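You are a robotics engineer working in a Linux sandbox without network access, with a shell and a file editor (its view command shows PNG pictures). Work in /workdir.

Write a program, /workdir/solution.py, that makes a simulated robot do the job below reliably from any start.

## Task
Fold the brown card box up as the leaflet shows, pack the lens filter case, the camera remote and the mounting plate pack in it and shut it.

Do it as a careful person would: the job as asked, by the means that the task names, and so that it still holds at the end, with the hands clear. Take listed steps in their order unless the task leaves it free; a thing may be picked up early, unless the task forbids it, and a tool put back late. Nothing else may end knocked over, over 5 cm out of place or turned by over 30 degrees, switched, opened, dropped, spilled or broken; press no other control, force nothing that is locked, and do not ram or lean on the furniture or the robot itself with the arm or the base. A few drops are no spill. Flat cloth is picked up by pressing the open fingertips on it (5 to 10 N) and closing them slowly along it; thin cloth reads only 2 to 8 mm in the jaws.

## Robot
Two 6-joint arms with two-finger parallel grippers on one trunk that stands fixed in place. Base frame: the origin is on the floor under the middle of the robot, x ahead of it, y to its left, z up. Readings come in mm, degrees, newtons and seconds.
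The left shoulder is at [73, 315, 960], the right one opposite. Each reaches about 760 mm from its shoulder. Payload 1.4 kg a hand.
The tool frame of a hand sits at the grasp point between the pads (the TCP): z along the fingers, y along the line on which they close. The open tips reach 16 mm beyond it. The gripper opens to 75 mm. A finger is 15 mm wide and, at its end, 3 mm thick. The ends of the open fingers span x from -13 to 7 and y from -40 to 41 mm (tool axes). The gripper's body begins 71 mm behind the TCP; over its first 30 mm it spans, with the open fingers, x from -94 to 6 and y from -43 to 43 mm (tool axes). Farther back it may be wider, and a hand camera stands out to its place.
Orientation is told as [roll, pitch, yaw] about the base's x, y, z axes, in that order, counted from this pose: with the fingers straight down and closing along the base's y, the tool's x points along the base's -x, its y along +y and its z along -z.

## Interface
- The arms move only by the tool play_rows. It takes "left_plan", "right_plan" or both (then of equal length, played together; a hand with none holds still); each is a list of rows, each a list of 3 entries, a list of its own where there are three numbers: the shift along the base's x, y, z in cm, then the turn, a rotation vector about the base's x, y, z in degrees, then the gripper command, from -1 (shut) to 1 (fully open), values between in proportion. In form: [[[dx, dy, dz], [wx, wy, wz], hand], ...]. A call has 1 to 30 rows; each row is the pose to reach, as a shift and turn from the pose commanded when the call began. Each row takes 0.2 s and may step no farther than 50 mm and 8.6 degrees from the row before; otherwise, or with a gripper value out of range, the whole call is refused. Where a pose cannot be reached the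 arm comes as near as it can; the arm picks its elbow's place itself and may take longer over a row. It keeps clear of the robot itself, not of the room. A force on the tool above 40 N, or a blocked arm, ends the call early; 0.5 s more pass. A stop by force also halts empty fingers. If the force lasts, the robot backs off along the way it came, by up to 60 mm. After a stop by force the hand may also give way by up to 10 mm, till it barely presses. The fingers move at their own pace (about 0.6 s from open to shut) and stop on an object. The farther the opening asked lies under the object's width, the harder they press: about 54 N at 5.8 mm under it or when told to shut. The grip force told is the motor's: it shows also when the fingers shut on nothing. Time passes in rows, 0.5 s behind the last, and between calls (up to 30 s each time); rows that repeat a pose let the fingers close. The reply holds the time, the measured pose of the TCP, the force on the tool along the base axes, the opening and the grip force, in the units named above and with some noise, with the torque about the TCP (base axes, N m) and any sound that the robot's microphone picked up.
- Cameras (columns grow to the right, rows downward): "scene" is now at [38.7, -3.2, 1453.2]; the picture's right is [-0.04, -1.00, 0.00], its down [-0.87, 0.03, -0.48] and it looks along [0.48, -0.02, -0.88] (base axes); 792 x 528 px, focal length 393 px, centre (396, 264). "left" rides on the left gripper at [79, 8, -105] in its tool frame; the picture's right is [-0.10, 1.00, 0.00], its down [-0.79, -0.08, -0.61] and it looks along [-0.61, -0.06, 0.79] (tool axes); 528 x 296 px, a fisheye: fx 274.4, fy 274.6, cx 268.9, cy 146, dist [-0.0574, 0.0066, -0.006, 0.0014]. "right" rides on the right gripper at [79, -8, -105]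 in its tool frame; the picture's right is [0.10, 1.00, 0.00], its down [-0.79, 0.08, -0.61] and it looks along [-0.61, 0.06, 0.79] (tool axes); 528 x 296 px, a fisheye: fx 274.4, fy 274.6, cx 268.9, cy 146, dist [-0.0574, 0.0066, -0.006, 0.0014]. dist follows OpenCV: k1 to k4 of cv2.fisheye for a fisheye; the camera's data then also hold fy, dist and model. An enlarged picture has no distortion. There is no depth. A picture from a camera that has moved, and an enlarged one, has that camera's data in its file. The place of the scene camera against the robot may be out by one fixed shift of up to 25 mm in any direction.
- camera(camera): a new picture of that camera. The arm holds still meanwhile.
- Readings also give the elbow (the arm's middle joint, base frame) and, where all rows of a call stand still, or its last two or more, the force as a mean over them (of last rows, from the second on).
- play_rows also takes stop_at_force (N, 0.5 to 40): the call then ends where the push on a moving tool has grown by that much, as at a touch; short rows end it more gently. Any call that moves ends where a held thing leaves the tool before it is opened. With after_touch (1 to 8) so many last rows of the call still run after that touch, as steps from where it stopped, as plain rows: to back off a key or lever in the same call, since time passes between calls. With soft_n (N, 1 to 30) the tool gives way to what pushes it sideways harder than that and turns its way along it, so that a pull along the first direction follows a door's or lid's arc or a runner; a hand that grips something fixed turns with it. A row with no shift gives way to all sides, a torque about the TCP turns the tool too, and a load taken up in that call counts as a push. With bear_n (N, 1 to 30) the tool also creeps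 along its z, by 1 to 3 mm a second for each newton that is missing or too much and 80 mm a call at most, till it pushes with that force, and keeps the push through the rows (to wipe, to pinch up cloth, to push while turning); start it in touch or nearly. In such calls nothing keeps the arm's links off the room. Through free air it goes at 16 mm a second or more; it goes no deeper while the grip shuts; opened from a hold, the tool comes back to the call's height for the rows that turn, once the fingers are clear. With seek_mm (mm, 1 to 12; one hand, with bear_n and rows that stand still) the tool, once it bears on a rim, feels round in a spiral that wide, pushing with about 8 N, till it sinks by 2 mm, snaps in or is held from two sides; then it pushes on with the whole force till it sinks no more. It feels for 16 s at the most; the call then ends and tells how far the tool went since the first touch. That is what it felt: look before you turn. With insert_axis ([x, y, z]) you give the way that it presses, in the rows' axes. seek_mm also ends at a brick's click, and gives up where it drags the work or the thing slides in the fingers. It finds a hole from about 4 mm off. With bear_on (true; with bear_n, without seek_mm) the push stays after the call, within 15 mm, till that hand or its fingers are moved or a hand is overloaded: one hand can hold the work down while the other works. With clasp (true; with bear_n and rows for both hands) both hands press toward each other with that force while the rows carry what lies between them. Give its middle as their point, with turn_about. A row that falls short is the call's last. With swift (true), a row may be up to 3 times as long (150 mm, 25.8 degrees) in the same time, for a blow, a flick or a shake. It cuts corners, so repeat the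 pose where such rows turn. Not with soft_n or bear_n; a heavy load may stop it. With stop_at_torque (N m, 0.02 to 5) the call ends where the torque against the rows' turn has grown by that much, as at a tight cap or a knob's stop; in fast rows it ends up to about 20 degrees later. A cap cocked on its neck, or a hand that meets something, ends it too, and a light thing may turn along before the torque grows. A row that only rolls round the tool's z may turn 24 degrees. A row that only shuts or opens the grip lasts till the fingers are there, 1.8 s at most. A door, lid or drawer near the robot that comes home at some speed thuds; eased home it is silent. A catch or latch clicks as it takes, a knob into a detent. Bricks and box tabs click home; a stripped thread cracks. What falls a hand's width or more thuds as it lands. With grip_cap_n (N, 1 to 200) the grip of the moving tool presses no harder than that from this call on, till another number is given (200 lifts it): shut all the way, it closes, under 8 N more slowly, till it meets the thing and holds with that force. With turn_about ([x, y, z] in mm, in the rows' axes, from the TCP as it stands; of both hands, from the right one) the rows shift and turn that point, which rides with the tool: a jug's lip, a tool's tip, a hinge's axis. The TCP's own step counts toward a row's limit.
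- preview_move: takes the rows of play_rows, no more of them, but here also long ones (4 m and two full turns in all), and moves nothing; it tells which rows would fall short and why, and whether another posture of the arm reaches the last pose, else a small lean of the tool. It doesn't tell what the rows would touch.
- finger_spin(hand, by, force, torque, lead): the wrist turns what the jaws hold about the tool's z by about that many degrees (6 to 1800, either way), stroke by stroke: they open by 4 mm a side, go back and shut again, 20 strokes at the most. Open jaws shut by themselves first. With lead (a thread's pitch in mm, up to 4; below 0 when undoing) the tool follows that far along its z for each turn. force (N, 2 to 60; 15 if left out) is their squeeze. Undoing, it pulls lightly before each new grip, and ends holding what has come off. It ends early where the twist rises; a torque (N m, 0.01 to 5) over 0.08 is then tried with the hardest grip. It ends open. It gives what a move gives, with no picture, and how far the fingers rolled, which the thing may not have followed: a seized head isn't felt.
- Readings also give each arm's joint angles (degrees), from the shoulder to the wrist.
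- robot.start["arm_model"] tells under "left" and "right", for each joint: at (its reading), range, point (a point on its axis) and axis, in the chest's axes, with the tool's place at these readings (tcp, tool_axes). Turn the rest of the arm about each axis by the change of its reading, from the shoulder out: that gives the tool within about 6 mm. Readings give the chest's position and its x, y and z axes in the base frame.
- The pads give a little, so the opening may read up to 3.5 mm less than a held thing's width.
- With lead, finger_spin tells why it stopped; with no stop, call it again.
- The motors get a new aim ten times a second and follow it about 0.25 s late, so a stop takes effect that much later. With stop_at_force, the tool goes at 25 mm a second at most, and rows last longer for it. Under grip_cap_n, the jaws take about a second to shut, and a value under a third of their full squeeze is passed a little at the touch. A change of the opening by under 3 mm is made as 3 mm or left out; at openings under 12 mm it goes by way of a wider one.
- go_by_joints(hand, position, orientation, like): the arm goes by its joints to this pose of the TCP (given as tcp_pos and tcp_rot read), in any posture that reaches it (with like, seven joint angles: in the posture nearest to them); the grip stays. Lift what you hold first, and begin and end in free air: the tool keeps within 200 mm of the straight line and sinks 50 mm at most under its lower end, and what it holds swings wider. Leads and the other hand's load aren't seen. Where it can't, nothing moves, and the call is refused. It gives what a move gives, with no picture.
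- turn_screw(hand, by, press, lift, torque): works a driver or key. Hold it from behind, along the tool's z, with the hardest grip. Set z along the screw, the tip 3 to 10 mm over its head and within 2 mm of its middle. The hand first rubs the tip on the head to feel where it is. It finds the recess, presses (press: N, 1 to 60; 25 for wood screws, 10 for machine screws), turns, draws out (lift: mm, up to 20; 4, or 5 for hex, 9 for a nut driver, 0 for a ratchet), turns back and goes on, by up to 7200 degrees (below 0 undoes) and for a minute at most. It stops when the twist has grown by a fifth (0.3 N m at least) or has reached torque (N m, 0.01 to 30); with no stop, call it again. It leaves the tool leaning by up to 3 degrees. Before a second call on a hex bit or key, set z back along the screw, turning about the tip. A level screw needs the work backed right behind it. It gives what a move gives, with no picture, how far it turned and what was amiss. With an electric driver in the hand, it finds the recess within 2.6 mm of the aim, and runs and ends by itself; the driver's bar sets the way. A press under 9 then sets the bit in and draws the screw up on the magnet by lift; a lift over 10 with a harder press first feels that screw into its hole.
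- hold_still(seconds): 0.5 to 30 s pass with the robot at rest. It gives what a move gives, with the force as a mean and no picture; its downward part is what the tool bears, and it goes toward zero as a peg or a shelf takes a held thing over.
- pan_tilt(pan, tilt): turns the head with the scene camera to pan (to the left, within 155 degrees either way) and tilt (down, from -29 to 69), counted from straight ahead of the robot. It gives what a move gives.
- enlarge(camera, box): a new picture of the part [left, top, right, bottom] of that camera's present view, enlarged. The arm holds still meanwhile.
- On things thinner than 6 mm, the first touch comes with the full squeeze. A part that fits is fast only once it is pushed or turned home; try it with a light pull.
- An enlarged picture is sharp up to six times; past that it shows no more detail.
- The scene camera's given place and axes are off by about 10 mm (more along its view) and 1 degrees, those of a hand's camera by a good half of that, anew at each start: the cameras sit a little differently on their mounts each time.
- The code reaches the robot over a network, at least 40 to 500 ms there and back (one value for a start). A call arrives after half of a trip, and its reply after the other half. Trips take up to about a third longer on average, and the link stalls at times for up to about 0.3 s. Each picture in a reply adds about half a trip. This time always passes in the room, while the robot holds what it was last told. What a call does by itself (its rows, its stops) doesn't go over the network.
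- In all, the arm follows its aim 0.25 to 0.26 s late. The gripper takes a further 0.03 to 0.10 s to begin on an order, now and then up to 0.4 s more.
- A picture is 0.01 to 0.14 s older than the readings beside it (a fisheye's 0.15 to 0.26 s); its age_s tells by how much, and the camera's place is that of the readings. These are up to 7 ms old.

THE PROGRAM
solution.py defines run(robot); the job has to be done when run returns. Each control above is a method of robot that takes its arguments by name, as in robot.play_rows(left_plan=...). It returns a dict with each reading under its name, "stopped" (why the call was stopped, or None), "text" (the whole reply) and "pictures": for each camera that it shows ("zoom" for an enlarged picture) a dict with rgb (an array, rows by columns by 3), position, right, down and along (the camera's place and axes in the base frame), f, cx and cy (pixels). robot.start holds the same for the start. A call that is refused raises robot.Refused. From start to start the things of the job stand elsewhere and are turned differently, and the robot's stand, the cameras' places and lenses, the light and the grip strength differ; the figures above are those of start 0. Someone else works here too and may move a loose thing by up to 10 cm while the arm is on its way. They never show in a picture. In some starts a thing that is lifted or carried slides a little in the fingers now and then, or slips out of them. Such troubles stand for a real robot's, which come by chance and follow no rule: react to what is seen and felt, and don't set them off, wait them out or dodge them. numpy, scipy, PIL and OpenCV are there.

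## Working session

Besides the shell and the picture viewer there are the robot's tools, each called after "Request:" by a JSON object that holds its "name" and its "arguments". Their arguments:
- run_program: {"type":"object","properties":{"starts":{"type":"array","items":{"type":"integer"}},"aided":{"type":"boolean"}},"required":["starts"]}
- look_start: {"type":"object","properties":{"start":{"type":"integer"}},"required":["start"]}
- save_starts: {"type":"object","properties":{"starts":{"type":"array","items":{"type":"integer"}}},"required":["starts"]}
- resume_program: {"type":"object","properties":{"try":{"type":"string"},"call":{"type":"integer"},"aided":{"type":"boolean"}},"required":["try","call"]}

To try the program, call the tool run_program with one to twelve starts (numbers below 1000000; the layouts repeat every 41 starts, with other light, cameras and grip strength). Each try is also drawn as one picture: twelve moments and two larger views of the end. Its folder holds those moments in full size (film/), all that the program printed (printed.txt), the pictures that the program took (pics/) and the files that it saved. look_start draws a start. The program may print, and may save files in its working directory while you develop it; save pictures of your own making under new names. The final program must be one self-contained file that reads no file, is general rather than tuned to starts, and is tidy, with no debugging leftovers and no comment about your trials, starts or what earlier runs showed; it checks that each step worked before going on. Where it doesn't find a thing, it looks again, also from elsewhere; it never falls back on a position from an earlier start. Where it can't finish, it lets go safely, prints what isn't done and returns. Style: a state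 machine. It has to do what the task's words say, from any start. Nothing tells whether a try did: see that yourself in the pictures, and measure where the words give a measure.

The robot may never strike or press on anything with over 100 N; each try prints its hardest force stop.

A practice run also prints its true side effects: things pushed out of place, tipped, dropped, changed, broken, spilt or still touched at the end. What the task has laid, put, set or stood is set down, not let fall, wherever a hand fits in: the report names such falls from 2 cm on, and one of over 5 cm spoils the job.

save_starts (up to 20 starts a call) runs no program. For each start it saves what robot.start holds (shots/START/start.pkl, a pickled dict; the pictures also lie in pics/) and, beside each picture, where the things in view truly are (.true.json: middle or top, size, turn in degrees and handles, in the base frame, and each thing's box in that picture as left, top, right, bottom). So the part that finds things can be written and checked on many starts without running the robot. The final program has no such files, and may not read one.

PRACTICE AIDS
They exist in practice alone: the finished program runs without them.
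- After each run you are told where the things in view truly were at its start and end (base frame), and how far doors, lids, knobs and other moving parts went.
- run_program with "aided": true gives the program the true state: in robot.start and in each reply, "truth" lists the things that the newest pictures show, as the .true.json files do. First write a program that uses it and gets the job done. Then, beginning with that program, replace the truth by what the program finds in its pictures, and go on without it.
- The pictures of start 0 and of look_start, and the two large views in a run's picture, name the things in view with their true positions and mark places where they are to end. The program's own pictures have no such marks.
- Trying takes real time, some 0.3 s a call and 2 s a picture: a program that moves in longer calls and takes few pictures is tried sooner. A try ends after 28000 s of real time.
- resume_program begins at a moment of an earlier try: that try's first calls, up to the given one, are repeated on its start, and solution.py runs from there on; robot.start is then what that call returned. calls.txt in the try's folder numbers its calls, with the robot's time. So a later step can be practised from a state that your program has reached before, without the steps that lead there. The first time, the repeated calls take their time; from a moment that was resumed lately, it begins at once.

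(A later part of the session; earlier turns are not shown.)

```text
truly, at the start (base frame, mm): brown card box middle [403.0, 108.0, 741.0], turned 171.0 degrees; lens filter case middle [425.0, 408.0, 748.0], turned 11.0 degrees; brown card box inside top [403.0, 107.0, 743.0], turned 171.0 degrees; camera remote middle [581.0, 340.0, 748.0], turned 125.0 degrees; mounting plate pack middle [485.0, -476.0, 748.0], turned -54.0 degrees; brown card box right back ear middle [264.0, 12.0, 741.0], turned to 0.0 degrees (shut 90.0, open 0.0); brown card box right lid wing middle [255.0, -111.0, 741.0], turned to 0.0 degrees (shut 90.0, open 0.0); brown card box back wall middle [383.0, -11.0, 741.0], turned to -0.0 degrees (shut 90.0, open 0.0); brown card box lid middle [364.0, -126.0, 741.0], turned to 0.0 degrees (shut 90.0, open 0.0); brown card box right side middle [284.0, 128.0, 741.0], turned to -0.0 degrees (shut 90.0, open 0.0); brown card box lid flap middle [346.0, -236.0, 741.0], turned to 0.0 degrees (shut 90.0, open 0.0); brown card box left back ear middle [503.0, -28.0, 741.0], turned to 0.0 degrees (shut 90.0, open 0.0); brown card box left lid wing middle [472.0, -148.0, 741.0], turned to 0.0 degrees (shut 90.0, open 0.0); brown card box right front ear middle [303.0, 244.0, 741.0], turned to -0.0 degrees (shut 90.0, open 0.0); brown card box left side middle [523.0, 88.0, 741.0], turned to 0.0 degrees (shut 90.0, open 0.0); brown card box inner wall middle [434.0, 292.0, 741.0], turned to -0.0 degrees (shut 90.0, open 0.0)
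truly, at the end (base frame, mm): camera remote middle [406.0, 159.0, 751.0], turned 88.0 degrees; brown card box wall top middle [432.0, 214.0, 801.0], turned to 84.1 degrees (shut 90.0, open 0.0); brown card box front wall middle [432.0, 217.0, 771.0], turned to 89.6 degrees (shut 90.0, open 0.0); brown card box inner wall middle [431.0, 210.0, 772.0], turned to 95.2 degrees (shut 90.0, open 0.0); brown card box lid flap middle [431.0, 206.0, 777.0], turned to 88.1 degrees (shut 90.0, open 0.0); brown card box right side middle [336.0, 129.0, 771.0], turned to 89.5 degrees (shut 90.0, open 0.0); brown card box right lid wing middle [341.0, 126.0, 778.0], turned to 92.0 degrees (shut 90.0, open 0.0); brown card box lid middle [427.0, 118.0, 801.0], turned to 91.6 degrees (shut 90.0, open 0.0)
truly, parts that move: brown card box right back ear turns from 90 (shut) to 0 (open) degrees: 0 at the start, -12.5 to 156.1 on the way, 89.7 at the end; brown card box right lid wing turns from 90 (shut) to 0 (open) degrees: 0 at the start, 0 to 156 on the way, 92 at the end; brown card box back wall turns from 90 (shut) to 0 (open) degrees: -0 at the start, -0.9 to 90.4 on the way, 87.8 at the end; brown card box lid turns from 90 (shut) to 0 (open) degrees: 0 at the start, -1.2 to 91.9 on the way, 91.6 at the end; brown card box right side turns from 90 (shut) to 0 (open) degrees: -0 at the start, -0 to 142 on the way, 89.5 at the end; brown card box lid flap turns from 90 (shut) to 0 (open) degrees: 0 at the start, 0 to 136.9 on the way, 88.1 at the end; brown card box left back ear turns from 90 (shut) to 0 (open) degrees: 0 at the start, -23.3 to 151 on the way, 89.5 at the end; brown card box left lid wing turns from 90 (shut) to 0 (open) degrees: 0 at the start, 0 to 155.2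 on the way, 91.8 at the end
The box is folded, packed and shut.

start 144: the program ran to its end; ended at 1127 s after 728 calls; force stops 0; side effects: none; picture: runs/105_start144/film.png
truly, at the start (base frame, mm): brown card box middle [463.0, 163.0, 741.0], turned 172.0 degrees; lens filter case middle [521.0, 452.0, 748.0], turned 44.0 degrees; brown card box inside top [463.0, 161.0, 743.0], turned 172.0 degrees; camera remote middle [387.0, 540.0, 748.0], turned -56.0 degrees; mounting plate pack middle [563.0, -345.0, 748.0], turned 167.0 degrees; brown card box right lid wing middle [319.0, -60.0, 741.0], turned to 0.0 degrees (shut 90.0, open 0.0); brown card box right back ear middle [326.0, 64.0, 741.0], turned to 0.0 degrees (shut 90.0, open 0.0); brown card box lid middle [429.0, -72.0, 741.0], turned to 0.0 degrees (shut 90.0, open 0.0); brown card box back wall middle [446.0, 43.0, 741.0], turned to -0.0 degrees (shut 90.0, open 0.0); brown card box right side middle [343.0, 180.0, 741.0], turned to -0.0 degrees (shut 90.0, open 0.0); brown card box lid flap middle [413.0, -182.0, 741.0], turned to 0.0 degrees (shut 90.0, open 0.0); brown card box left lid wing middle [537.0, -92.0, 741.0], turned to 0.0 degrees (shut 90.0, open 0.0); brown card box left back ear middle [566.0, 29.0, 741.0], turned to 0.0 degrees (shut 90.0, open 0.0); brown card box right front ear middle [360.0, 296.0, 741.0], turned to -0.0 degrees (shut 90.0, open 0.0); brown card box left side middle [583.0, 145.0, 741.0], turned to 0.0 degrees (shut 90.0, open 0.0); brown card box front wall middle [481.0, 283.0, 741.0], turned to -0.0 degrees (shut 90.0, open 0.0)
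truly, at the end (base frame, mm): brown card box middle [426.0, 130.0, 741.0], turned 178.0 degrees; lens filter case middle [470.0, 108.0, 751.0], turned -3.0 degrees; brown card box wall top middle [430.0, 219.0, 801.0], turned to 83.9 degrees (shut 90.0, open 0.0); brown card box front wall middle [430.0, 222.0, 771.0], turned to 89.6 degrees (shut 90.0, open 0.0); brown card box inner wall middle [430.0, 215.0, 772.0], turned to 95.4 degrees (shut 90.0, open 0.0); brown card box lid flap middle [430.0, 211.0, 777.0], turned to 88.1 degrees (shut 90.0, open 0.0); brown card box right side middle [335.0, 134.0, 771.0], turned to 89.5 degrees (shut 90.0, open 0.0); brown card box right lid wing middle [340.0, 131.0, 778.0], turned to 92.3 degrees (shut 90.0, open 0.0); brown card box lid middle [426.0, 123.0, 801.0], turned to 91.7 degrees (shut 90.0, open 0.0)
truly, parts that move: brown card box right lid wing turns from 90 (shut) to 0 (open) degrees: 0 at the start, 0 to 156.2 on the way, 92.3 at the end; brown card box right back ear turns from 90 (shut) to 0 (open) degrees: 0 at the start, -6.7 to 157.7 on the way, 90.4 at the end; brown card box lid turns from 90 (shut) to 0 (open) degrees: 0 at the start, -1.2 to 91.9 on the way, 91.7 at the end; brown card box back wall turns from 90 (shut) to 0 (open) degrees: -0 at the start, -0.7 to 90.4 on the way, 87.9 at the end; brown card box right side turns from 90 (shut) to 0 (open) degrees: -0 at the start, -0 to 139.1 on the way, 89.5 at the end; brown card box lid flap turns from 90 (shut) to 0 (open) degrees: 0 at the start, 0 to 136.4 on the way, 88.1 at the end; brown card box left lid wing turns from 90 (shut) to 0 (open) degrees: 0 at the start, 0 to 153.6 on the way, 91.1 at the end; brown card box left back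 ear turns from 90 (shut) to 0 (open) degrees: 0 at the start, -22.1 to 152.1 on the way, 89.5 at the end
The box is folded, packed and shut.

start 145: the program ran to its end; ended at 1056 s after 676 calls; force stops 0; side effects: none; picture: runs/105_start145/film.png
truly, at the start (base frame, mm): brown card box middle [472.0, 70.0, 741.0], turned -173.0 degrees; lens filter case middle [618.0, 372.0, 748.0], turned 60.0 degrees; brown card box inside top [472.0, 68.0, 743.0], turned -173.0 degrees; camera remote middle [661.0, 276.0, 748.0], turned -17.0 degrees; mounting plate pack middle [418.0, -402.0, 748.0], turned -171.0 degrees; brown card box right back ear middle [367.0, -62.0, 741.0], turned to 0.0 degrees (shut 90.0, open 0.0); brown card box right side middle [351.0, 54.0, 741.0], turned to -0.0 degrees (shut 90.0, open 0.0); brown card box right lid wing middle [393.0, -183.0, 741.0], turned to 0.0 degrees (shut 90.0, open 0.0); brown card box back wall middle [487.0, -51.0, 741.0], turned to -0.0 degrees (shut 90.0, open 0.0); brown card box right front ear middle [337.0, 171.0, 741.0], turned to -0.0 degrees (shut 90.0, open 0.0); brown card box lid middle [502.0, -166.0, 741.0], turned to 0.0 degrees (shut 90.0, open 0.0); brown card box inner wall middle [448.0, 255.0, 741.0], turned to -0.0 degrees (shut 90.0, open 0.0); brown card box wall top middle [452.0, 223.0, 741.0], turned to -0.0 degrees (shut 90.0, open 0.0); brown card box lid flap middle [516.0, -276.0, 741.0], turned to 0.0 degrees (shut 90.0, open 0.0); brown card box front wall middle [456.0, 190.0, 741.0], turned to -0.0 degrees (shut 90.0, open 0.0); brown card box left back ear middle [607.0, -31.0, 741.0], turned to 0.0 degrees (shut 90.0, open 0.0)
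truly, at the end (base frame, mm): brown card box middle [430.0, 115.0, 741.0], turned 177.0 degrees; lens filter case middle [471.0, 93.0, 751.0], turned 91.0 degrees; brown card box wall top middle [435.0, 203.0, 801.0], turned to 84.6 degrees (shut 90.0, open 0.0); brown card box front wall middle [435.0, 206.0, 771.0], turned to 89.5 degrees (shut 90.0, open 0.0); brown card box inner wall middle [434.0, 199.0, 772.0], turned to 94.7 degrees (shut 90.0, open 0.0); brown card box lid flap middle [434.0, 195.0, 777.0], turned to 88.1 degrees (shut 90.0, open 0.0); brown card box right side middle [338.0, 119.0, 771.0], turned to 89.5 degrees (shut 90.0, open 0.0); brown card box right lid wing middle [344.0, 116.0, 778.0], turned to 92.5 degrees (shut 90.0, open 0.0); brown card box lid middle [430.0, 108.0, 801.0], turned to 91.7 degrees (shut 90.0, open 0.0)
truly, parts that move: brown card box right back ear turns from 90 (shut) to 0 (open) degrees: 0 at the start, -5.8 to 156.2 on the way, 90.2 at the end; brown card box right side turns from 90 (shut) to 0 (open) degrees: -0 at the start, -0 to 138.5 on the way, 89.5 at the end; brown card box right lid wing turns from 90 (shut) to 0 (open) degrees: 0 at the start, 0 to 156.6 on the way, 92.5 at the end; brown card box back wall turns from 90 (shut) to 0 (open) degrees: -0 at the start, -2.3 to 90.4 on the way, 87.9 at the end; brown card box right front ear turns from 90 (shut) to 0 (open) degrees: -0 at the start, -5.7 to 149.8 on the way, 89.6 at the end; brown card box lid turns from 90 (shut) to 0 (open) degrees: 0 at the start, -1 to 92.1 on the way, 91.7 at the end; brown card box inner wall turns from 90 (shut) to 0 (open) degrees: -0 at the start, -0.1 to 122 on the way, 94.7 at the end; brown card box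 wall top turns from 90 (shut) to 0 (open) degrees: -0 at the start, -0.2 to 87 on the way, 84.6 at the end
The box is folded, packed and shut.

start 146: the program ran to its end; ended at 1076 s after 725 calls; force stops 0; side effects: none; picture: runs/105_start146/film.png
truly, at the start (base frame, mm): brown card box middle [440.0, 11.0, 741.0], turned 177.0 degrees; lens filter case middle [490.0, 355.0, 748.0], turned -106.0 degrees; brown card box inside top [439.0, 9.0, 743.0], turned 177.0 degrees; camera remote middle [645.0, 382.0, 748.0], turned 22.0 degrees; mounting plate pack middle [405.0, -450.0, 748.0], turned 142.0 degrees; brown card box right back ear middle [313.0, -101.0, 741.0], turned to 0.0 degrees (shut 90.0, open 0.0); brown card box right side middle [319.0, 17.0, 741.0], turned to -0.0 degrees (shut 90.0, open 0.0); brown card box back wall middle [433.0, -110.0, 741.0], turned to -0.0 degrees (shut 90.0, open 0.0); brown card box right lid wing middle [317.0, -224.0, 741.0], turned to 0.0 degrees (shut 90.0, open 0.0); brown card box lid middle [428.0, -226.0, 741.0], turned to 0.0 degrees (shut 90.0, open 0.0); brown card box right front ear middle [325.0, 134.0, 741.0], turned to -0.0 degrees (shut 90.0, open 0.0); brown card box left back ear middle [555.0, -113.0, 741.0], turned to 0.0 degrees (shut 90.0, open 0.0); brown card box lid flap middle [422.0, -337.0, 741.0], turned to 0.0 degrees (shut 90.0, open 0.0); brown card box left lid wing middle [538.0, -235.0, 741.0], turned to 0.0 degrees (shut 90.0, open 0.0); brown card box front wall middle [446.0, 132.0, 741.0], turned to -0.0 degrees (shut 90.0, open 0.0); brown card box left side middle [561.0, 5.0, 741.0], turned to 0.0 degrees (shut 90.0, open 0.0)
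truly, at the end (base frame, mm): brown card box middle [421.0, 126.0, 741.0], turned 178.0 degrees; camera remote middle [395.0, 160.0, 751.0], turned 88.0 degrees; brown card box wall top middle [424.0, 214.0, 801.0], turned to 83.2 degrees (shut 90.0, open 0.0); brown card box front wall middle [424.0, 218.0, 771.0], turned to 89.6 degrees (shut 90.0, open 0.0); brown card box inner wall middle [424.0, 210.0, 772.0], turned to 96.1 degrees (shut 90.0, open 0.0); brown card box lid flap middle [424.0, 206.0, 777.0], turned to 88.1 degrees (shut 90.0, open 0.0); brown card box right side middle [330.0, 129.0, 771.0], turned to 89.5 degrees (shut 90.0, open 0.0); brown card box right lid wing middle [335.0, 125.0, 778.0], turned to 91.5 degrees (shut 90.0, open 0.0); brown card box lid middle [421.0, 119.0, 801.0], turned to 91.7 degrees (shut 90.0, open 0.0)
truly, parts that move: brown card box right back ear turns from 90 (shut) to 0 (open) degrees: 0 at the start, -5.2 to 156.4 on the way, 89.8 at the end; brown card box right side turns from 90 (shut) to 0 (open) degrees: -0 at the start, -0 to 138.1 on the way, 89.5 at the end; brown card box back wall turns from 90 (shut) to 0 (open) degrees: -0 at the start, -1 to 90.4 on the way, 87.9 at the end; brown card box right lid wing turns from 90 (shut) to 0 (open) degrees: 0 at the start, 0 to 155.1 on the way, 91.5 at the end; brown card box lid turns from 90 (shut) to 0 (open) degrees: 0 at the start, -1.2 to 91.9 on the way, 91.7 at the end; brown card box right front ear turns from 90 (shut) to 0 (open) degrees: -0 at the start, -5.1 to 150.6 on the way, 89.6 at the end; brown card box left back ear turns from 90 (shut) to 0 (open) degrees: 0 at the start, -18.9 to 152 on the way, 89.5 at the end; brown card box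 lid flap turns from 90 (shut) to 0 (open) degrees: 0 at the start, 0 to 136.1 on the way, 88.1 at the end
The box is folded, packed and shut.

start 147: the program ran to its end; ended at 937 s after 715 calls; force stops 0; side effects: none; picture: runs/105_start147/film.png
truly, at the start (base frame, mm): brown card box middle [399.0, 17.0, 741.0], turned -170.0 degrees; lens filter case middle [528.0, 400.0, 748.0], turned 23.0 degrees; brown card box inside top [399.0, 15.0, 743.0], turned -170.0 degrees; camera remote middle [360.0, 359.0, 748.0], turned -141.0 degrees; mounting plate pack middle [495.0, -473.0, 748.0], turned 7.0 degrees; brown card box right back ear middle [299.0, -119.0, 741.0], turned to 0.0 degrees (shut 90.0, open 0.0); brown card box right side middle [279.0, -4.0, 741.0], turned to 0.0 degrees (shut 90.0, open 0.0); brown card box back wall middle [419.0, -102.0, 741.0], turned to -0.0 degrees (shut 90.0, open 0.0); brown card box inner wall middle [367.0, 201.0, 741.0], turned to -0.0 degrees (shut 90.0, open 0.0); brown card box wall top middle [372.0, 169.0, 741.0], turned to -0.0 degrees (shut 90.0, open 0.0); brown card box right lid wing middle [331.0, -239.0, 741.0], turned to 0.0 degrees (shut 90.0, open 0.0); brown card box front wall middle [378.0, 137.0, 741.0], turned to -0.0 degrees (shut 90.0, open 0.0); brown card box lid middle [439.0, -217.0, 741.0], turned to 0.0 degrees (shut 90.0, open 0.0); brown card box right front ear middle [259.0, 112.0, 741.0], turned to -0.0 degrees (shut 90.0, open 0.0); brown card box left back ear middle [538.0, -78.0, 741.0], turned to 0.0 degrees (shut 90.0, open 0.0); brown card box left side middle [518.0, 38.0, 741.0], turned to 0.0 degrees (shut 90.0, open 0.0)
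truly, at the end (base frame, mm): brown card box middle [426.0, 135.0, 741.0], turned 179.0 degrees; lens filter case middle [462.0, 112.0, 751.0], turned -4.0 degrees; brown card box inside top [426.0, 134.0, 743.0], turned 179.0 degrees; camera remote middle [396.0, 169.0, 751.0], turned -92.0 degrees; brown card box right front ear middle [366.0, 225.0, 771.0], turned to 89.6 degrees (shut 90.0, open 0.0); brown card box wall top middle [428.0, 224.0, 801.0], turned to 84.4 degrees (shut 90.0, open 0.0); brown card box front wall middle [428.0, 227.0, 771.0], turned to 89.5 degrees (shut 90.0, open 0.0); brown card box inner wall middle [428.0, 220.0, 772.0], turned to 94.8 degrees (shut 90.0, open 0.0); brown card box lid flap middle [428.0, 216.0, 777.0], turned to 88.1 degrees (shut 90.0, open 0.0); brown card box right side middle [335.0, 137.0, 771.0], turned to 89.5 degrees (shut 90.0, open 0.0); brown card box right lid wing middle [340.0, 134.0, 778.0], turned to 91.9 degrees (shut 90.0, open 0.0); brown card box lid middle [426.0, 128.0, 801.0], turned to 91.7 degrees (shut 90.0, open 0.0)
truly, parts that move: brown card box right back ear turns from 90 (shut) to 0 (open) degrees: 0 at the start, -5.3 to 157 on the way, 89.8 at the end; brown card box right side turns from 90 (shut) to 0 (open) degrees: 0 at the start, 0 to 138.2 on the way, 89.5 at the end; brown card box back wall turns from 90 (shut) to 0 (open) degrees: -0 at the start, -1.2 to 90.4 on the way, 87.9 at the end; brown card box inner wall turns from 90 (shut) to 0 (open) degrees: -0 at the start, -0.4 to 118.1 on the way, 94.8 at the end; brown card box wall top turns from 90 (shut) to 0 (open) degrees: -0 at the start, -0.1 to 89.1 on the way, 84.4 at the end; brown card box right lid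 wing turns from 90 (shut) to 0 (open) degrees: 0 at the start, 0 to 156.4 on the way, 91.9 at the end; brown card box front wall turns from 90 (shut) to 0 (open) degrees: -0 at the start, -0.2 to 90.7 on the way, 89.5 at the end; brown card box lid turns from 90 (shut) to 0 (open) degrees: 0 at the start, -1.2 to 92.1 on the way, 91.7 at the end
The box is folded, packed and shut.

start 148: the program ran to its end; ended at 927 s after 704 calls; force stops 1, the hardest at 40 N; side effects: none; picture: runs/105_start148/film.png
truly, at the start (base frame, mm): brown card box middle [484.0, 116.0, 741.0], turned 179.0 degrees; lens filter case middle [505.0, 465.0, 748.0], turned 26.0 degrees; brown card box inside top [484.0, 114.0, 743.0], turned 179.0 degrees; camera remote middle [716.0, 332.0, 748.0], turned -109.0 degrees; mounting plate pack middle [392.0, -340.0, 748.0], turned -55.0 degrees; brown card box right front ear middle [366.0, 236.0, 741.0], turned to -0.0 degrees (shut 90.0, open 0.0); brown card box right back ear middle [361.0, 1.0, 741.0], turned to 0.0 degrees (shut 90.0, open 0.0); brown card box inner wall middle [488.0, 303.0, 741.0], turned to -0.0 degrees (shut 90.0, open 0.0); brown card box right lid wing middle [369.0, -123.0, 741.0], turned to 0.0 degrees (shut 90.0, open 0.0); brown card box wall top middle [488.0, 270.0, 741.0], turned to -0.0 degrees (shut 90.0, open 0.0); brown card box front wall middle [487.0, 237.0, 741.0], turned to -0.0 degrees (shut 90.0, open 0.0); brown card box right side middle [363.0, 119.0, 741.0], turned to -0.0 degrees (shut 90.0, open 0.0); brown card box back wall middle [482.0, -5.0, 741.0], turned to -0.0 degrees (shut 90.0, open 0.0); brown card box lid middle [479.0, -121.0, 741.0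], turned to 0.0 degrees (shut 90.0, open 0.0); brown card box left front ear middle [608.0, 231.0, 741.0], turned to -0.0 degrees (shut 90.0, open 0.0); brown card box lid flap middle [477.0, -232.0, 741.0], turned to 0.0 degrees (shut 90.0, open 0.0)
truly, at the end (base frame, mm): brown card box middle [424.0, 138.0, 741.0], turned 179.0 degrees; lens filter case middle [462.0, 117.0, 751.0], turned -3.0 degrees; camera remote middle [397.0, 171.0, 751.0], turned -92.0 degrees; brown card box wall top middle [426.0, 226.0, 801.0], turned to 84.1 degrees (shut 90.0, open 0.0); brown card box front wall middle [426.0, 230.0, 771.0], turned to 89.6 degrees (shut 90.0, open 0.0); brown card box lid flap middle [425.0, 218.0, 777.0], turned to 88.2 degrees (shut 90.0, open 0.0); brown card box inner wall middle [426.0, 223.0, 772.0], turned to 95.1 degrees (shut 90.0, open 0.0); brown card box right lid wing middle [338.0, 136.0, 778.0], turned to 92.5 degrees (shut 90.0, open 0.0); brown card box right side middle [333.0, 139.0, 771.0], turned to 89.8 degrees (shut 90.0, open 0.0); brown card box lid middle [424.0, 131.0, 801.0], turned to 91.6 degrees (shut 90.0, open 0.0)
truly, parts that move: brown card box right front ear turns from 90 (shut) to 0 (open) degrees: -0 at the start, -6.3 to 150 on the way, 89.6 at the end; brown card box right back ear turns from 90 (shut) to 0 (open) degrees: 0 at the start, -6.5 to 154.8 on the way, 89.5 at the end; brown card box inner wall turns from 90 (shut) to 0 (open) degrees: -0 at the start, -0.3 to 119.7 on the way, 95.1 at the end; brown card box right lid wing turns from 90 (shut) to 0 (open) degrees: 0 at the start, 0 to 157.2 on the way, 92.5 at the end; brown card box wall top turns from 90 (shut) to 0 (open) degrees: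 -0 at the start, -0 to 87.9 on the way, 84.1 at the end; brown card box front wall turns from 90 (shut) to 0 (open) degrees: -0 at the start, -0.2 to 90.3 on the way, 89.6 at the end; brown card box right side turns from 90 (shut) to 0 (open) degrees: -0 at the start, -0 to 138.9 on the way, 89.8 at the end; brown card box back wall turns from 90 (shut) to 0 (open) degrees: -0 at the start, -1.1 to 90.4 on the way, 87.8 at the end
The box is folded, packed and shut.
```

```bash
cd /workdir && cmp solution.py /tmp/final_v3.py && echo same; cat /tmp/m.py; python3 /tmp/m.py 105; ls -la view/in.png view/end.png; wc -l solution.py
```

```text
same
import cv2,numpy as np,glob,sys,os
run=sys.argv[1]
for tag,idx in (('in',-5),('end',-1)):
    ims=[]
    for d in sorted(glob.glob(f'runs/{run}_start*')):
        f=sorted(glob.glob(d+'/pics/*_zoom.png'))[idx]
        im=cv2.imread(f); im=cv2.resize(im,(480,320),interpolation=cv2.INTER_AREA)
        cv2.putText(im,d.split('_')[-1],(4,18),0,.6,(0,0,255),2); ims.append(im)
    while len(ims)%3: ims.append(ims[0]*0)
    cv2.imwrite(f'view/{tag}.png',np.vstack([np.hstack(ims[i:i+3]) for i in range(0,len(ims),3)]))
-rw-r--r-- 1 agent agent 2544506 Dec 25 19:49 view/end.png
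-rw-r--r-- 1 agent agent 2656246 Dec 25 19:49 view/in.png
2172 solution.py
```

View /workdir/view/in.png

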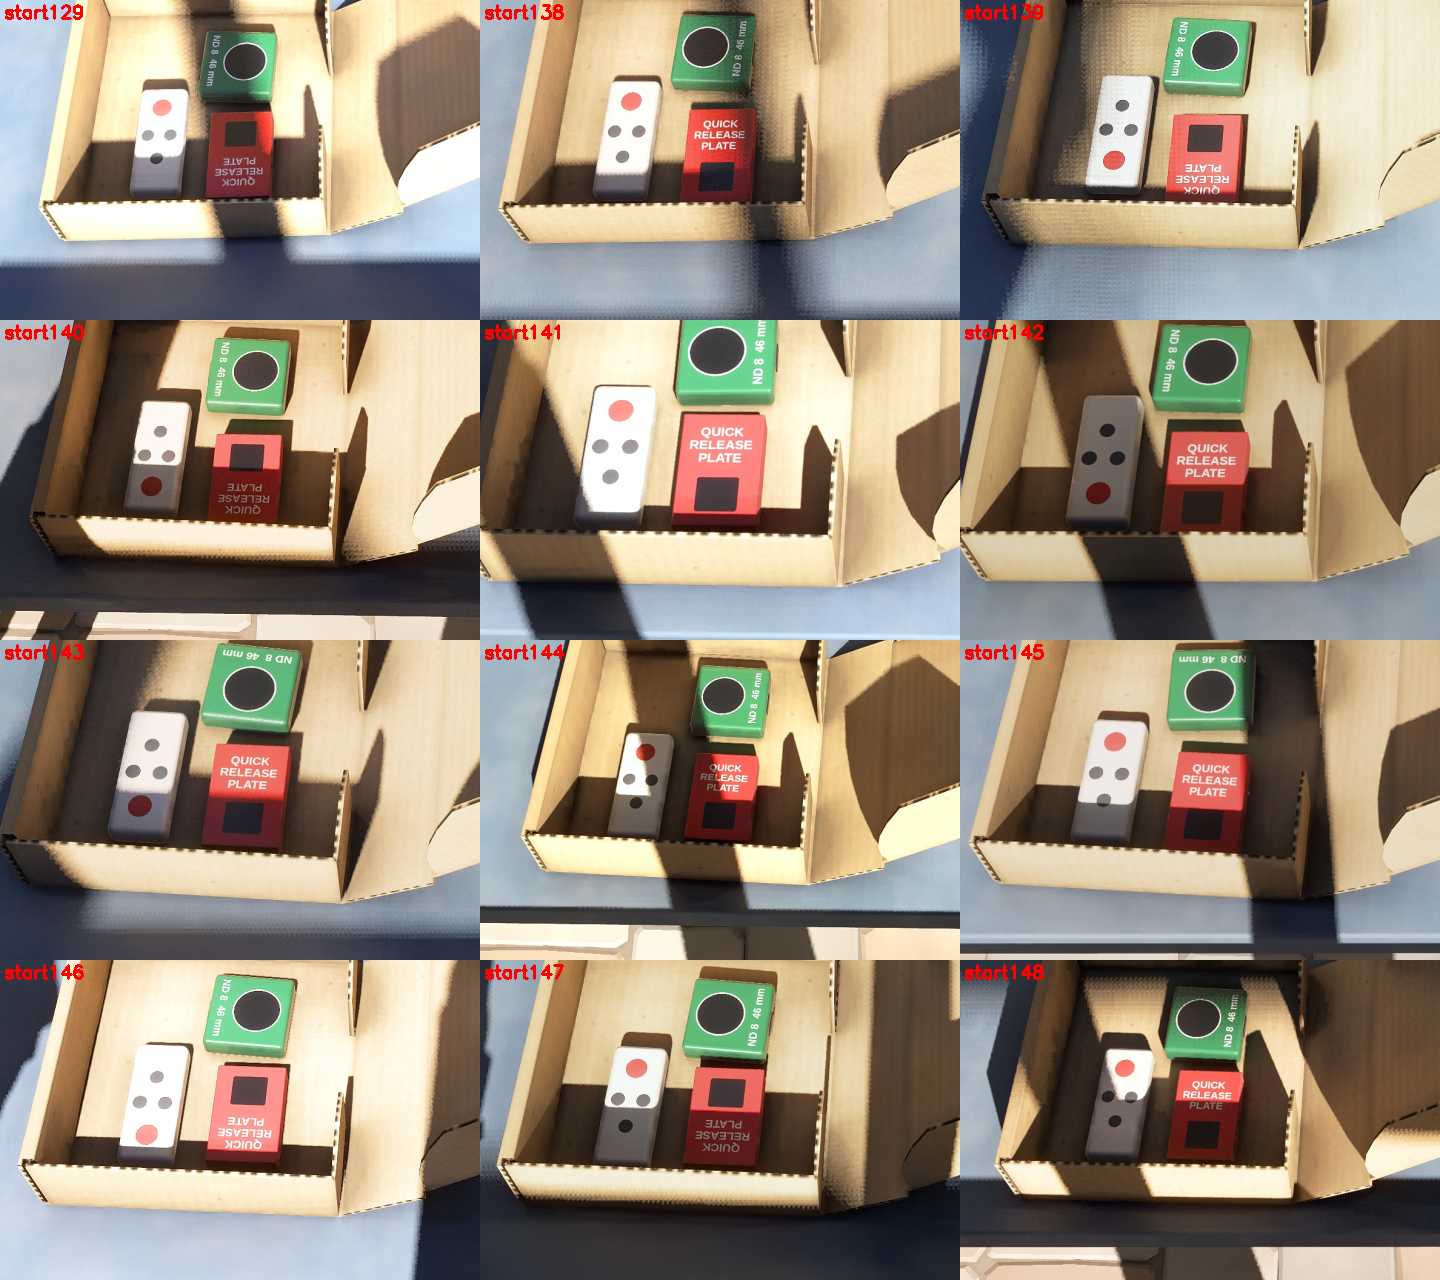

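View /workdir/view/end.png

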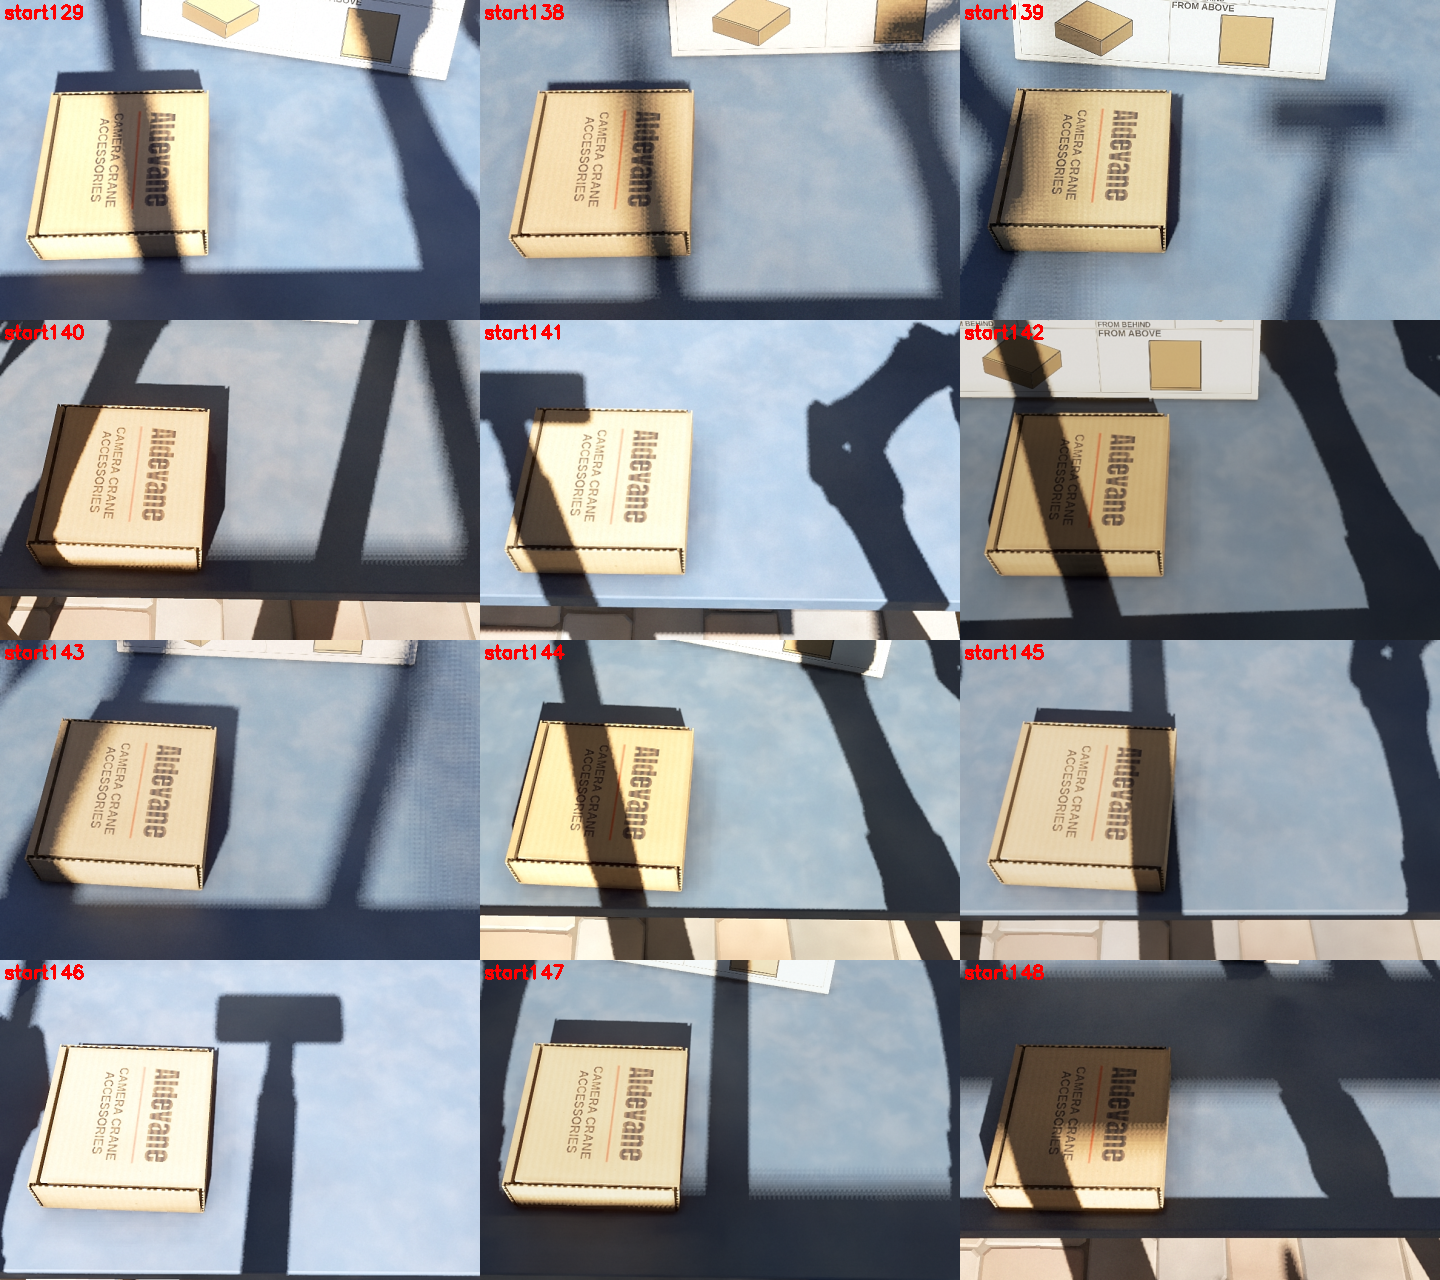

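```bash
cd /workdir && ls runs/105_start129 && for d in runs/105_start*; do echo "== $d"; cat $d/printed.txt | head -20; wc -l < $d/calls.txt; done; head -5 runs/105_start129/calls.txt | cut -c1-300
```

```text
calls.txt
film
film.png
pics
printed.txt
solution.py
== runs/105_start129
The box is folded, packed and shut.
810
== runs/105_start138
The box is folded, packed and shut.
791
== runs/105_start139
The box is folded, packed and shut.
669
== runs/105_start140
The box is folded, packed and shut.
808
== runs/105_start141
The box is folded, packed and shut.
676
== runs/105_start142
The box is folded, packed and shut.
727
== runs/105_start143
The box is folded, packed and shut.
687
== runs/105_start144
The box is folded, packed and shut.
728
== runs/105_start145
The box is folded, packed and shut.
676
== runs/105_start146
The box is folded, packed and shut.
725
== runs/105_start147
The box is folded, packed and shut.
715
== runs/105_start148
The box is folded, packed and shut.
704
1 1.4 s go_by_joints
2 3.2 s go_by_joints
3 4.5 s pan_tilt
4 4.8 s camera
5 5.8 s enlarge
```

```bash
cd /workdir && grep -n -i -E "stop|force|slip|left the" runs/105_start*/calls.txt | cut -c1-220 | head -40; echo; grep -n -E "open\(|np\.load|pickle|truth|imwrite|imread|debug|DEBUG|start [0-9]+|trial" solution.py | head; python3 -m py_compile solution.py && echo compiles
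```

```text
961:        trials = [box.changed(**dict(zip(ranges, angles))) for angles in grid(*ranges.values())]
963:        return trials[np.argmax([self.score(trial) for trial in trials] - doubt * np.log1p(change / 3))]
compiles
```

```bash
cd /workdir && cat src/f_job.py | sed -n 1,700p
```

```text
# ---------------------------------------------------------------------------------------------
# The job
# ---------------------------------------------------------------------------------------------

STARTED = 13
EDGE_ON = 55
EASY_REACH = 370
EAR_ANGLES = {"near front ear": (72, 151), "far front ear": (72, 151),
              "far back ear": (86, 154), "near back ear": (86, 158)}
WING_PEAKS = (158, 163, 168)
PRY_OFFSETS = (0, -6, 0, 5, -11, -5, 9)
IN_BOX = {"lens filter case": (44, -23), "camera remote": (-24, 31), "mounting plate pack": (-35, -25)}
ROOM_IN_BOX = vec(-82, -84), vec(82, 76)


def work_places(edge):
    """Where the arms can do each part of the job, on a table whose near edge is at this x."""
    return {
        "near": Place(max(395, edge + 182), 140, 10),
        "far": Place(np.clip(edge + 180, 370, 410), 140, 10),
        "tray": Place(np.clip(edge + 180, 390, 410), 140, 10),
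        "near wing": Place(max(450, edge + 215), 50, -13),
        "lid": Place(np.clip(edge + 125, 450, 460), 50, -13),
        "back": Place(np.clip(edge + 100, 420, 435), 130, 0),
        "right hand": Place(np.clip(edge + 80, 400, 425), 10, 0),
    }


class Job:
    """A state machine: each state looks, acts on what it sees and names the state that follows."""

    def __init__(self, robot):
        self.rig = Rig(robot)
        self.hands = Hands(self.rig)
        self.eyes = Eyes(self.rig)
        self.box = None
        self.places = {}
        self.unconfirmed = {}
        self.misses = dict.fromkeys(PANELS, 0)
        self.state = "survey"
        self.states = {
            "survey": (self.survey, "find the blank"),
            "sides": (self.fold_sides, "fold the sides up"),
            "ears": (self.fold_ears, "turn the ears in"),
            "front": (self.fold_front, "roll the front wall in"),
            "lid panels": (self.fold_lid_panels, "fold the lid's wings and flap"),
            "back": (self.fold_back, "raise the back wall"),
            "pack": (self.pack, "pack the things"),
            "shut": (self.shut, "shut the box"),
        }

    def run(self):
        try:
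            while self.state != "done":
                self.state = self.states[self.state][0]()
            print("The box is folded, packed and shut.")
        except (Stuck, self.rig.robot.Refused, ValueError, IndexError, cv2.error) as trouble:
            self.let_go()
            names = list(self.states)
            left = [self.states[name][1] for name in names[names.index(self.state):]]
            print(f"Stopped: {trouble}. Not done: {'; '.join(left)}.")

    def let_go(self):
        try:
            self.rig.park()
        except self.rig.robot.Refused:
            pass

    def look(self, place=None, **expected):
        """See the box anew. Angles that the last move should have changed are given as ranges."""
        self.rig.park()
        box = self.eyes.box(self.box, place, expected)
        for name, item in self.eyes.last_seen.items():
            if self.box.contains(item):
                spot = box.place.world(self.box.place.local(item.origin))
                self.eyes.last_seen[name] = Place(*spot[:2], item.yaw + box.place.yaw - self.box.place.yaw)
        self.box = box
        return box

    def survey(self):
        self.rig.park()
        self.box = self.eyes.survey()
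        self.places = work_places(self.eyes.table_edge)
        return "sides"

    def bring(self, goal, tolerance=(15, 5)):
        """Move the box to a place on the table, after taking loose things out of its way."""
        self.clear_way(goal)
        for _ in range(4):
            if self.box.place.near(goal, *tolerance):
                return
            if max(self.box.angles["near"], self.box.angles["far"]) > 60:
                self.hands.carry(self.box, goal)
            else:
                self.hands.drag(self.box.place, goal, self.eyes.table_edge)
            self.look(goal)
        if not self.box.place.near(goal, 30, 10):
            raise Stuck("the box does not slide to its place")

    def swept(self, *places):
        return np.concatenate([self.box.changed(place).corners() for place in (self.box.place,) + places])

    def clear_way(self, goal):
        for _ in range(8):
            items = self.eyes.items(self.box)
            blocking = [name for name, item in items.items() if not self.box.contains(item)
                        and outside(item_corners(name, item), self.swept(goal)).min() < 22]
            if not blocking:
                return
            self.set_aside(blocking[0], items)
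        raise Stuck("a thing stays in the box's way")

    def obstacles(self, name, items):
        """A function that tells how deep points of a hand would reach into things other than this one."""
        solids = [item_corners(other, item) for other, item in items.items() if other != name] + list(self.box.solids())

        def depth(points):
            far_out = (points[..., 2] > TABLE + 30) & (points[..., 0] > self.eyes.table_edge + 250)
            result = np.where(far_out & (self.eyes.room_at(points) < 10), 5.0, 0.0)
            for solid in solids:
                low = points[..., 2] < solid[:, 2].max() + 5
                if low.any():
                    result[low] = np.maximum(result[low], 6 - outside(points[low], solid))
            return np.minimum(result, 12)
        return depth

    def take(self, plane, name, item):
        """Pick a thing up if the hand's camera finds it in place, or if the head has twice seen it there."""
        self.hands.reach_for(plane, name)
        seen = self.eyes.item(name, item, self.box, plane.hand)
        if seen and length(seen.origin - item.origin) < 15 and abs(wrap(seen.yaw - item.yaw, 90)) < 12:
            plane.origin = seen.origin
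        elif length(self.unconfirmed.get(name, 0) - item.origin) > 5:
            self.unconfirmed[name] = item.origin
            self.rig.lift(plane.hand, 40)
            return False
        return self.hands.pick(plane, name)

    def set_aside(self, name, items):
        """Move a thing to a free spot beside the work, within easy reach."""
        item = items[name]
        leans = (0, 10, -10, 20, -20, 30, 38, 44)
        plane, cost = self.hands.grips(name, item, self.obstacles(name, items), leans, (0, 12, -12, 24, -24))[0]
        if cost > IN_REACH + 6:
            shift = self.free_way(name, items)
            half = np.min(vec(*ITEMS[name]) / 2 / np.maximum(abs(unit(shift) @ item.axes)[:2], 0.01))
            self.slide(name, item, shift, (-half - 7, 0, half - 12))
        elif self.take(plane, name, item):
            self.deliver(plane, self.free_spot(name, items, plane), name, 30)
        self.look()

    def slide(self, name, item, shift, starts):
        (plane, roll, start), _ = self.hands.raking_way(item, shift, starts)
        self.hands.reach_for(plane, name, roll)
        plane.origin = (self.eyes.item(name, item, self.box, plane.hand) or item).origin
        self.hands.rake(plane, roll, start, length(shift))

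    def deliver(self, source, target, name, height):
        if self.hands.put(source, target, name, height):
            self.eyes.last_seen[name] = Place(*target.origin[:2], atand(target.inward[1], target.inward[0]))

    def crowding(self, name, items, spots, places):
        """By how much spots for a thing lack room from the box at some places, from other things and from edges."""
        short = np.maximum(0, 85 - outside(spots, self.swept(*places))) + np.maximum(0, 65 - self.eyes.room_at(spots))
        for other, item in items.items():
            if other != name:
                short += np.maximum(0, 105 - length(spots - item.origin))
        return short

    def free_way(self, name, items):
        """A shift that a hand can make, that brings a thing toward easy reach and keeps it clear of the rest."""
        item = items[name]
        shifts = ring(110, 36)
        ends = item.origin + shifts
        radii = np.min([length((ends - shoulder)[:, :2]) for shoulder in SHOULDER.values()], axis=0)
        awkward = 0.7 * abs(radii - EASY_REACH) + np.maximum(0, 320 - ends[:, 0])
        crowding = sum(self.crowding(name, items, item.origin + share * shifts, ()) for share in (0.5, 1))
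        efforts = [self.hands.raking_way(item, shift, (0,))[1] for shift in shifts]
        return easiest(shifts, awkward + crowding + 2 * np.array(efforts))[0]

    def free_spot(self, name, items, plane):
        """The plane in which to set a held thing down, square to the arm and out of the box's way."""
        spots = grid(np.arange(270, 600, 15), np.arange(-600, 601, 15), [TABLE])
        spots = spots[abs(length((spots - SHOULDER[plane.hand])[:, :2]) - EASY_REACH) < 130]
        first = {"sides": 0, "ears": 2, "front": 2, "lid panels": 3}.get(self.state, 5)
        crowding = self.crowding(name, items, spots, list(self.places.values())[first:6])
        across = np.cross(UP, unit((spots - SHOULDER[plane.hand]) * (1, 1, 0)))
        targets = [Plane(self.rig, plane.hand, spot, inward, side, plane.lean)
                   for spot, inward in zip(spots, across) for side in (1, -1)]
        tips, axes = map(np.array, zip(*(target.keys(((0, 2, 0), (0, 85, 0))) for target in targets)))
        costs = np.repeat(crowding + 0.02 * length(spots - plane.origin), 2) + strain(plane.hand, tips, axes)
        costs += np.maximum(0, 50 - clearance(tips, axes).min(axis=1))
        return easiest(targets, costs)[0]

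    def pry(self, name, hand):
        """Pry at a panel. After a miss, the fingers land a little differently."""
        before = self.box.angles[name]
        offset = PRY_OFFSETS[self.misses[name] % len(PRY_OFFSETS)]
        self.hands.pry(self.box, name, hand, self.eyes.table_edge, offset)
        self.misses[name] += self.look(**{name: (0, 45)}).angles[name] < max(before + 2, 5)

    def stand_up(self, name, hand, start, finish, least):
        """Pry a panel off the table at one place, and fold it at another until it rests upright.

        Flat and upright, a panel can have the same outline. One that the fingers held all the way is not flat.
        """
        missed = False
        for _ in range(20):
            angle = self.box.angles[name]
            if angle >= least:
                return
            if angle < STARTED + 12 * missed:
                self.bring(start)
                self.pry(name, hand)
                missed = False
            else:
                self.clear_way(finish)
                missed = not self.hands.fold_over(self.box, name, hand, finish)
                opposite = [side for side in SIDES if name in SIDES and self.box.angles[side] > 60]
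                self.look(finish, **dict.fromkeys(opposite, (55, 95)) | {name: (0 if missed else EDGE_ON, 100)})
                if not missed and EDGE_ON < self.box.angles[name] < least:
                    self.look(**{name: (least, 100)})
        if self.box.angles[name] < least - 5:
            raise Stuck(f"the {name} panel does not stay up")

    def crease_wing(self, name, least):
        """Press a standing wing over, ever farther, until it rests at an angle."""
        for peak in WING_PEAKS:
            if self.box.angles[name] >= least:
                return
            self.bring(self.places["lid"], (25, 7))
            self.hands.flatten(self.box, name, "right", peak)
            self.look(**{name: (70, 110)})

    def fold_sides(self):
        places = self.places
        if self.box.place.x < 400:
            self.stand_up("far", "left", places["far"], places["far"], 74)
        self.stand_up("near", "left", places["near"], places["tray"], 74)
        self.stand_up("far", "left", places["far"], places["tray"], 74)
        return "ears"

    def fold_ears(self):
        """A back ear that rests short of a right angle would lie over the back wall and wedge it."""
        for more in (0, 4, 7, 7):
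            ears = [name for name, (least, _) in EAR_ANGLES.items() if self.box.angles[name] < least]
            if not ears:
                break
            self.bring(self.places["tray"])
            hold = self.hands.hold("right", self.box.place, 0, -305, 10, lean=(0, -25))
            for name in ears:
                self.hands.turn_ear(self.box, name, EAR_ANGLES[name][1] + more)
            self.hands.unhold(hold)
            self.look(**dict.fromkeys(ears, (0, 110)), near=(70, 100), far=(70, 100))
        if min(map(self.box.angles.get, EAR_ANGLES)) < 72:
            raise Stuck("an ear does not stay in")
        return "front"

    def fold_front(self):
        missed, silent = False, 0
        for _ in range(16):
            self.bring(self.places["tray"], (20, 6))
            angles = self.box.angles
            if angles["front"] > 28:
                clicked = self.hands.roll_front(self.box)
                if clicked:
                    self.box = self.box.changed(front=90, top=83, inner=97, near=90, far=90)
                    self.look()
                else:
                    self.look(front=(20, 92), top=(0, 90), inner=(0, 100), near=(60, 92), far=(60, 92))
                silent += not clicked
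                if self.box.angles["front"] > 82 and (clicked or silent > 3):
                    return "lid panels"
            elif angles["inner"] + angles["top"] < STARTED + 12 * missed:
                self.pry("inner", "left")
                missed = False
            else:
                missed = not self.hands.lift_front(self.box)
                self.look(front=(0, 70), inner=(0, 70))
        raise Stuck("the front wall's tabs do not click in")

    def fold_lid_panels(self):
        """A wing only goes into the box if it rests at a right angle or more."""
        places = self.places
        for name, start in (("near wing", places["near wing"]), ("far wing", places["lid"])):
            self.stand_up(name, "right", start, places["lid"], 65)
            self.crease_wing(name, 90)
        self.stand_up("flap", "right", places["lid"], places["lid"], 73)
        for name in ("near wing", "far wing"):
            self.crease_wing(name, 88)
        return "back"

    def fold_back(self):
        self.bring(self.places["back"])
        for _ in range(3):
            self.hands.raise_back(self.box)
            self.look(back=(0, 60), lid=(0, 30))
            if self.box.angles["back"] + self.box.angles["lid"] > 33:
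                return "pack"
        raise Stuck("the back wall does not rise")

    def pack(self):
        for _ in range(16):
            items = self.eyes.items(self.box)
            loose = [name for name, item in items.items() if not self.box.contains(item)]
            if loose:
                self.pack_one(min(loose, key=lambda name: -items[name].y), items)
            elif not self.box.place.near(self.places["back"], 20, 6):
                self.bring(self.places["back"])
            elif not any(self.clear_of_walls(name, item) for name, item in items.items()):
                return "shut"
        raise Stuck("a thing does not get into the box")

    def clear_of_walls(self, name, item):
        """Slide a packed thing inward if it lies where a wing or the flap has to go, and tell whether it did."""
        corners = self.box.place.local(item_corners(name, item))[:, :2]
        excess = corners - np.clip(corners, *ROOM_IN_BOX)
        if not excess.any():
            return False
        shift = -excess.sum(axis=0) / 4
        self.slide(name, item, self.box.place.vector(*(shift + 10 * unit(shift))), (0,))
        self.look()
        return True

    def way_in(self, name, items, place):
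        """The cost of packing a thing into the box at a place, and the planes in which to take it and set it down."""
        options = []
        for plane, cost in self.hands.grips(name, items[name], self.obstacles(name, items), (10, 20, 25)):
            target = Plane(self.rig, plane.hand, place.point(*IN_BOX[name], CARD), place.vector(0, 1), 1, plane.lean)
            options.append((max(cost, strain(plane.hand, *target.keys(((0, 0, 0), (0, 85, 0))))), plane, target))
        return min(options, key=lambda option: option[0])

    def pack_one(self, name, items):
        item = items[name]
        cost, plane, target = self.way_in(name, items, self.box.place)
        if cost > IN_REACH:
            for place in (self.places["back"], self.places["right hand"]):
                if self.way_in(name, items, place)[0] < IN_REACH - 5 and not self.box.place.near(place, 15, 5):
                    return self.bring(place)
            return self.set_aside(name, items)
        if self.take(plane, name, item):
            beyond_lid = self.box.place.local(item.origin)[1] < -HALF
            height = self.box.corners()[:, 2].max() - TABLE + 30 if beyond_lid else 85
            self.deliver(plane, target, name, height)
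            target.go(self.hands.aloft(target, target, 0, height + 15).raised(0, self.rig.width(plane.hand)))
        self.look()

    def shut(self):
        for _ in range(5):
            if self.box.angles["back"] + self.box.angles["lid"] > 160:
                self.hands.press_lid(self.box)
            else:
                self.bring(self.places["back"], (20, 6))
                self.hands.shut_lid(self.box)
            angles = self.look(back=(20, 92), lid=(0, 96), flap=(40, 104)).angles
            if angles["back"] > 78 and angles["back"] + angles["lid"] > 174:
                return "done"
        raise Stuck("the lid does not stay shut")


def run(robot):
    Job(robot).run()
```

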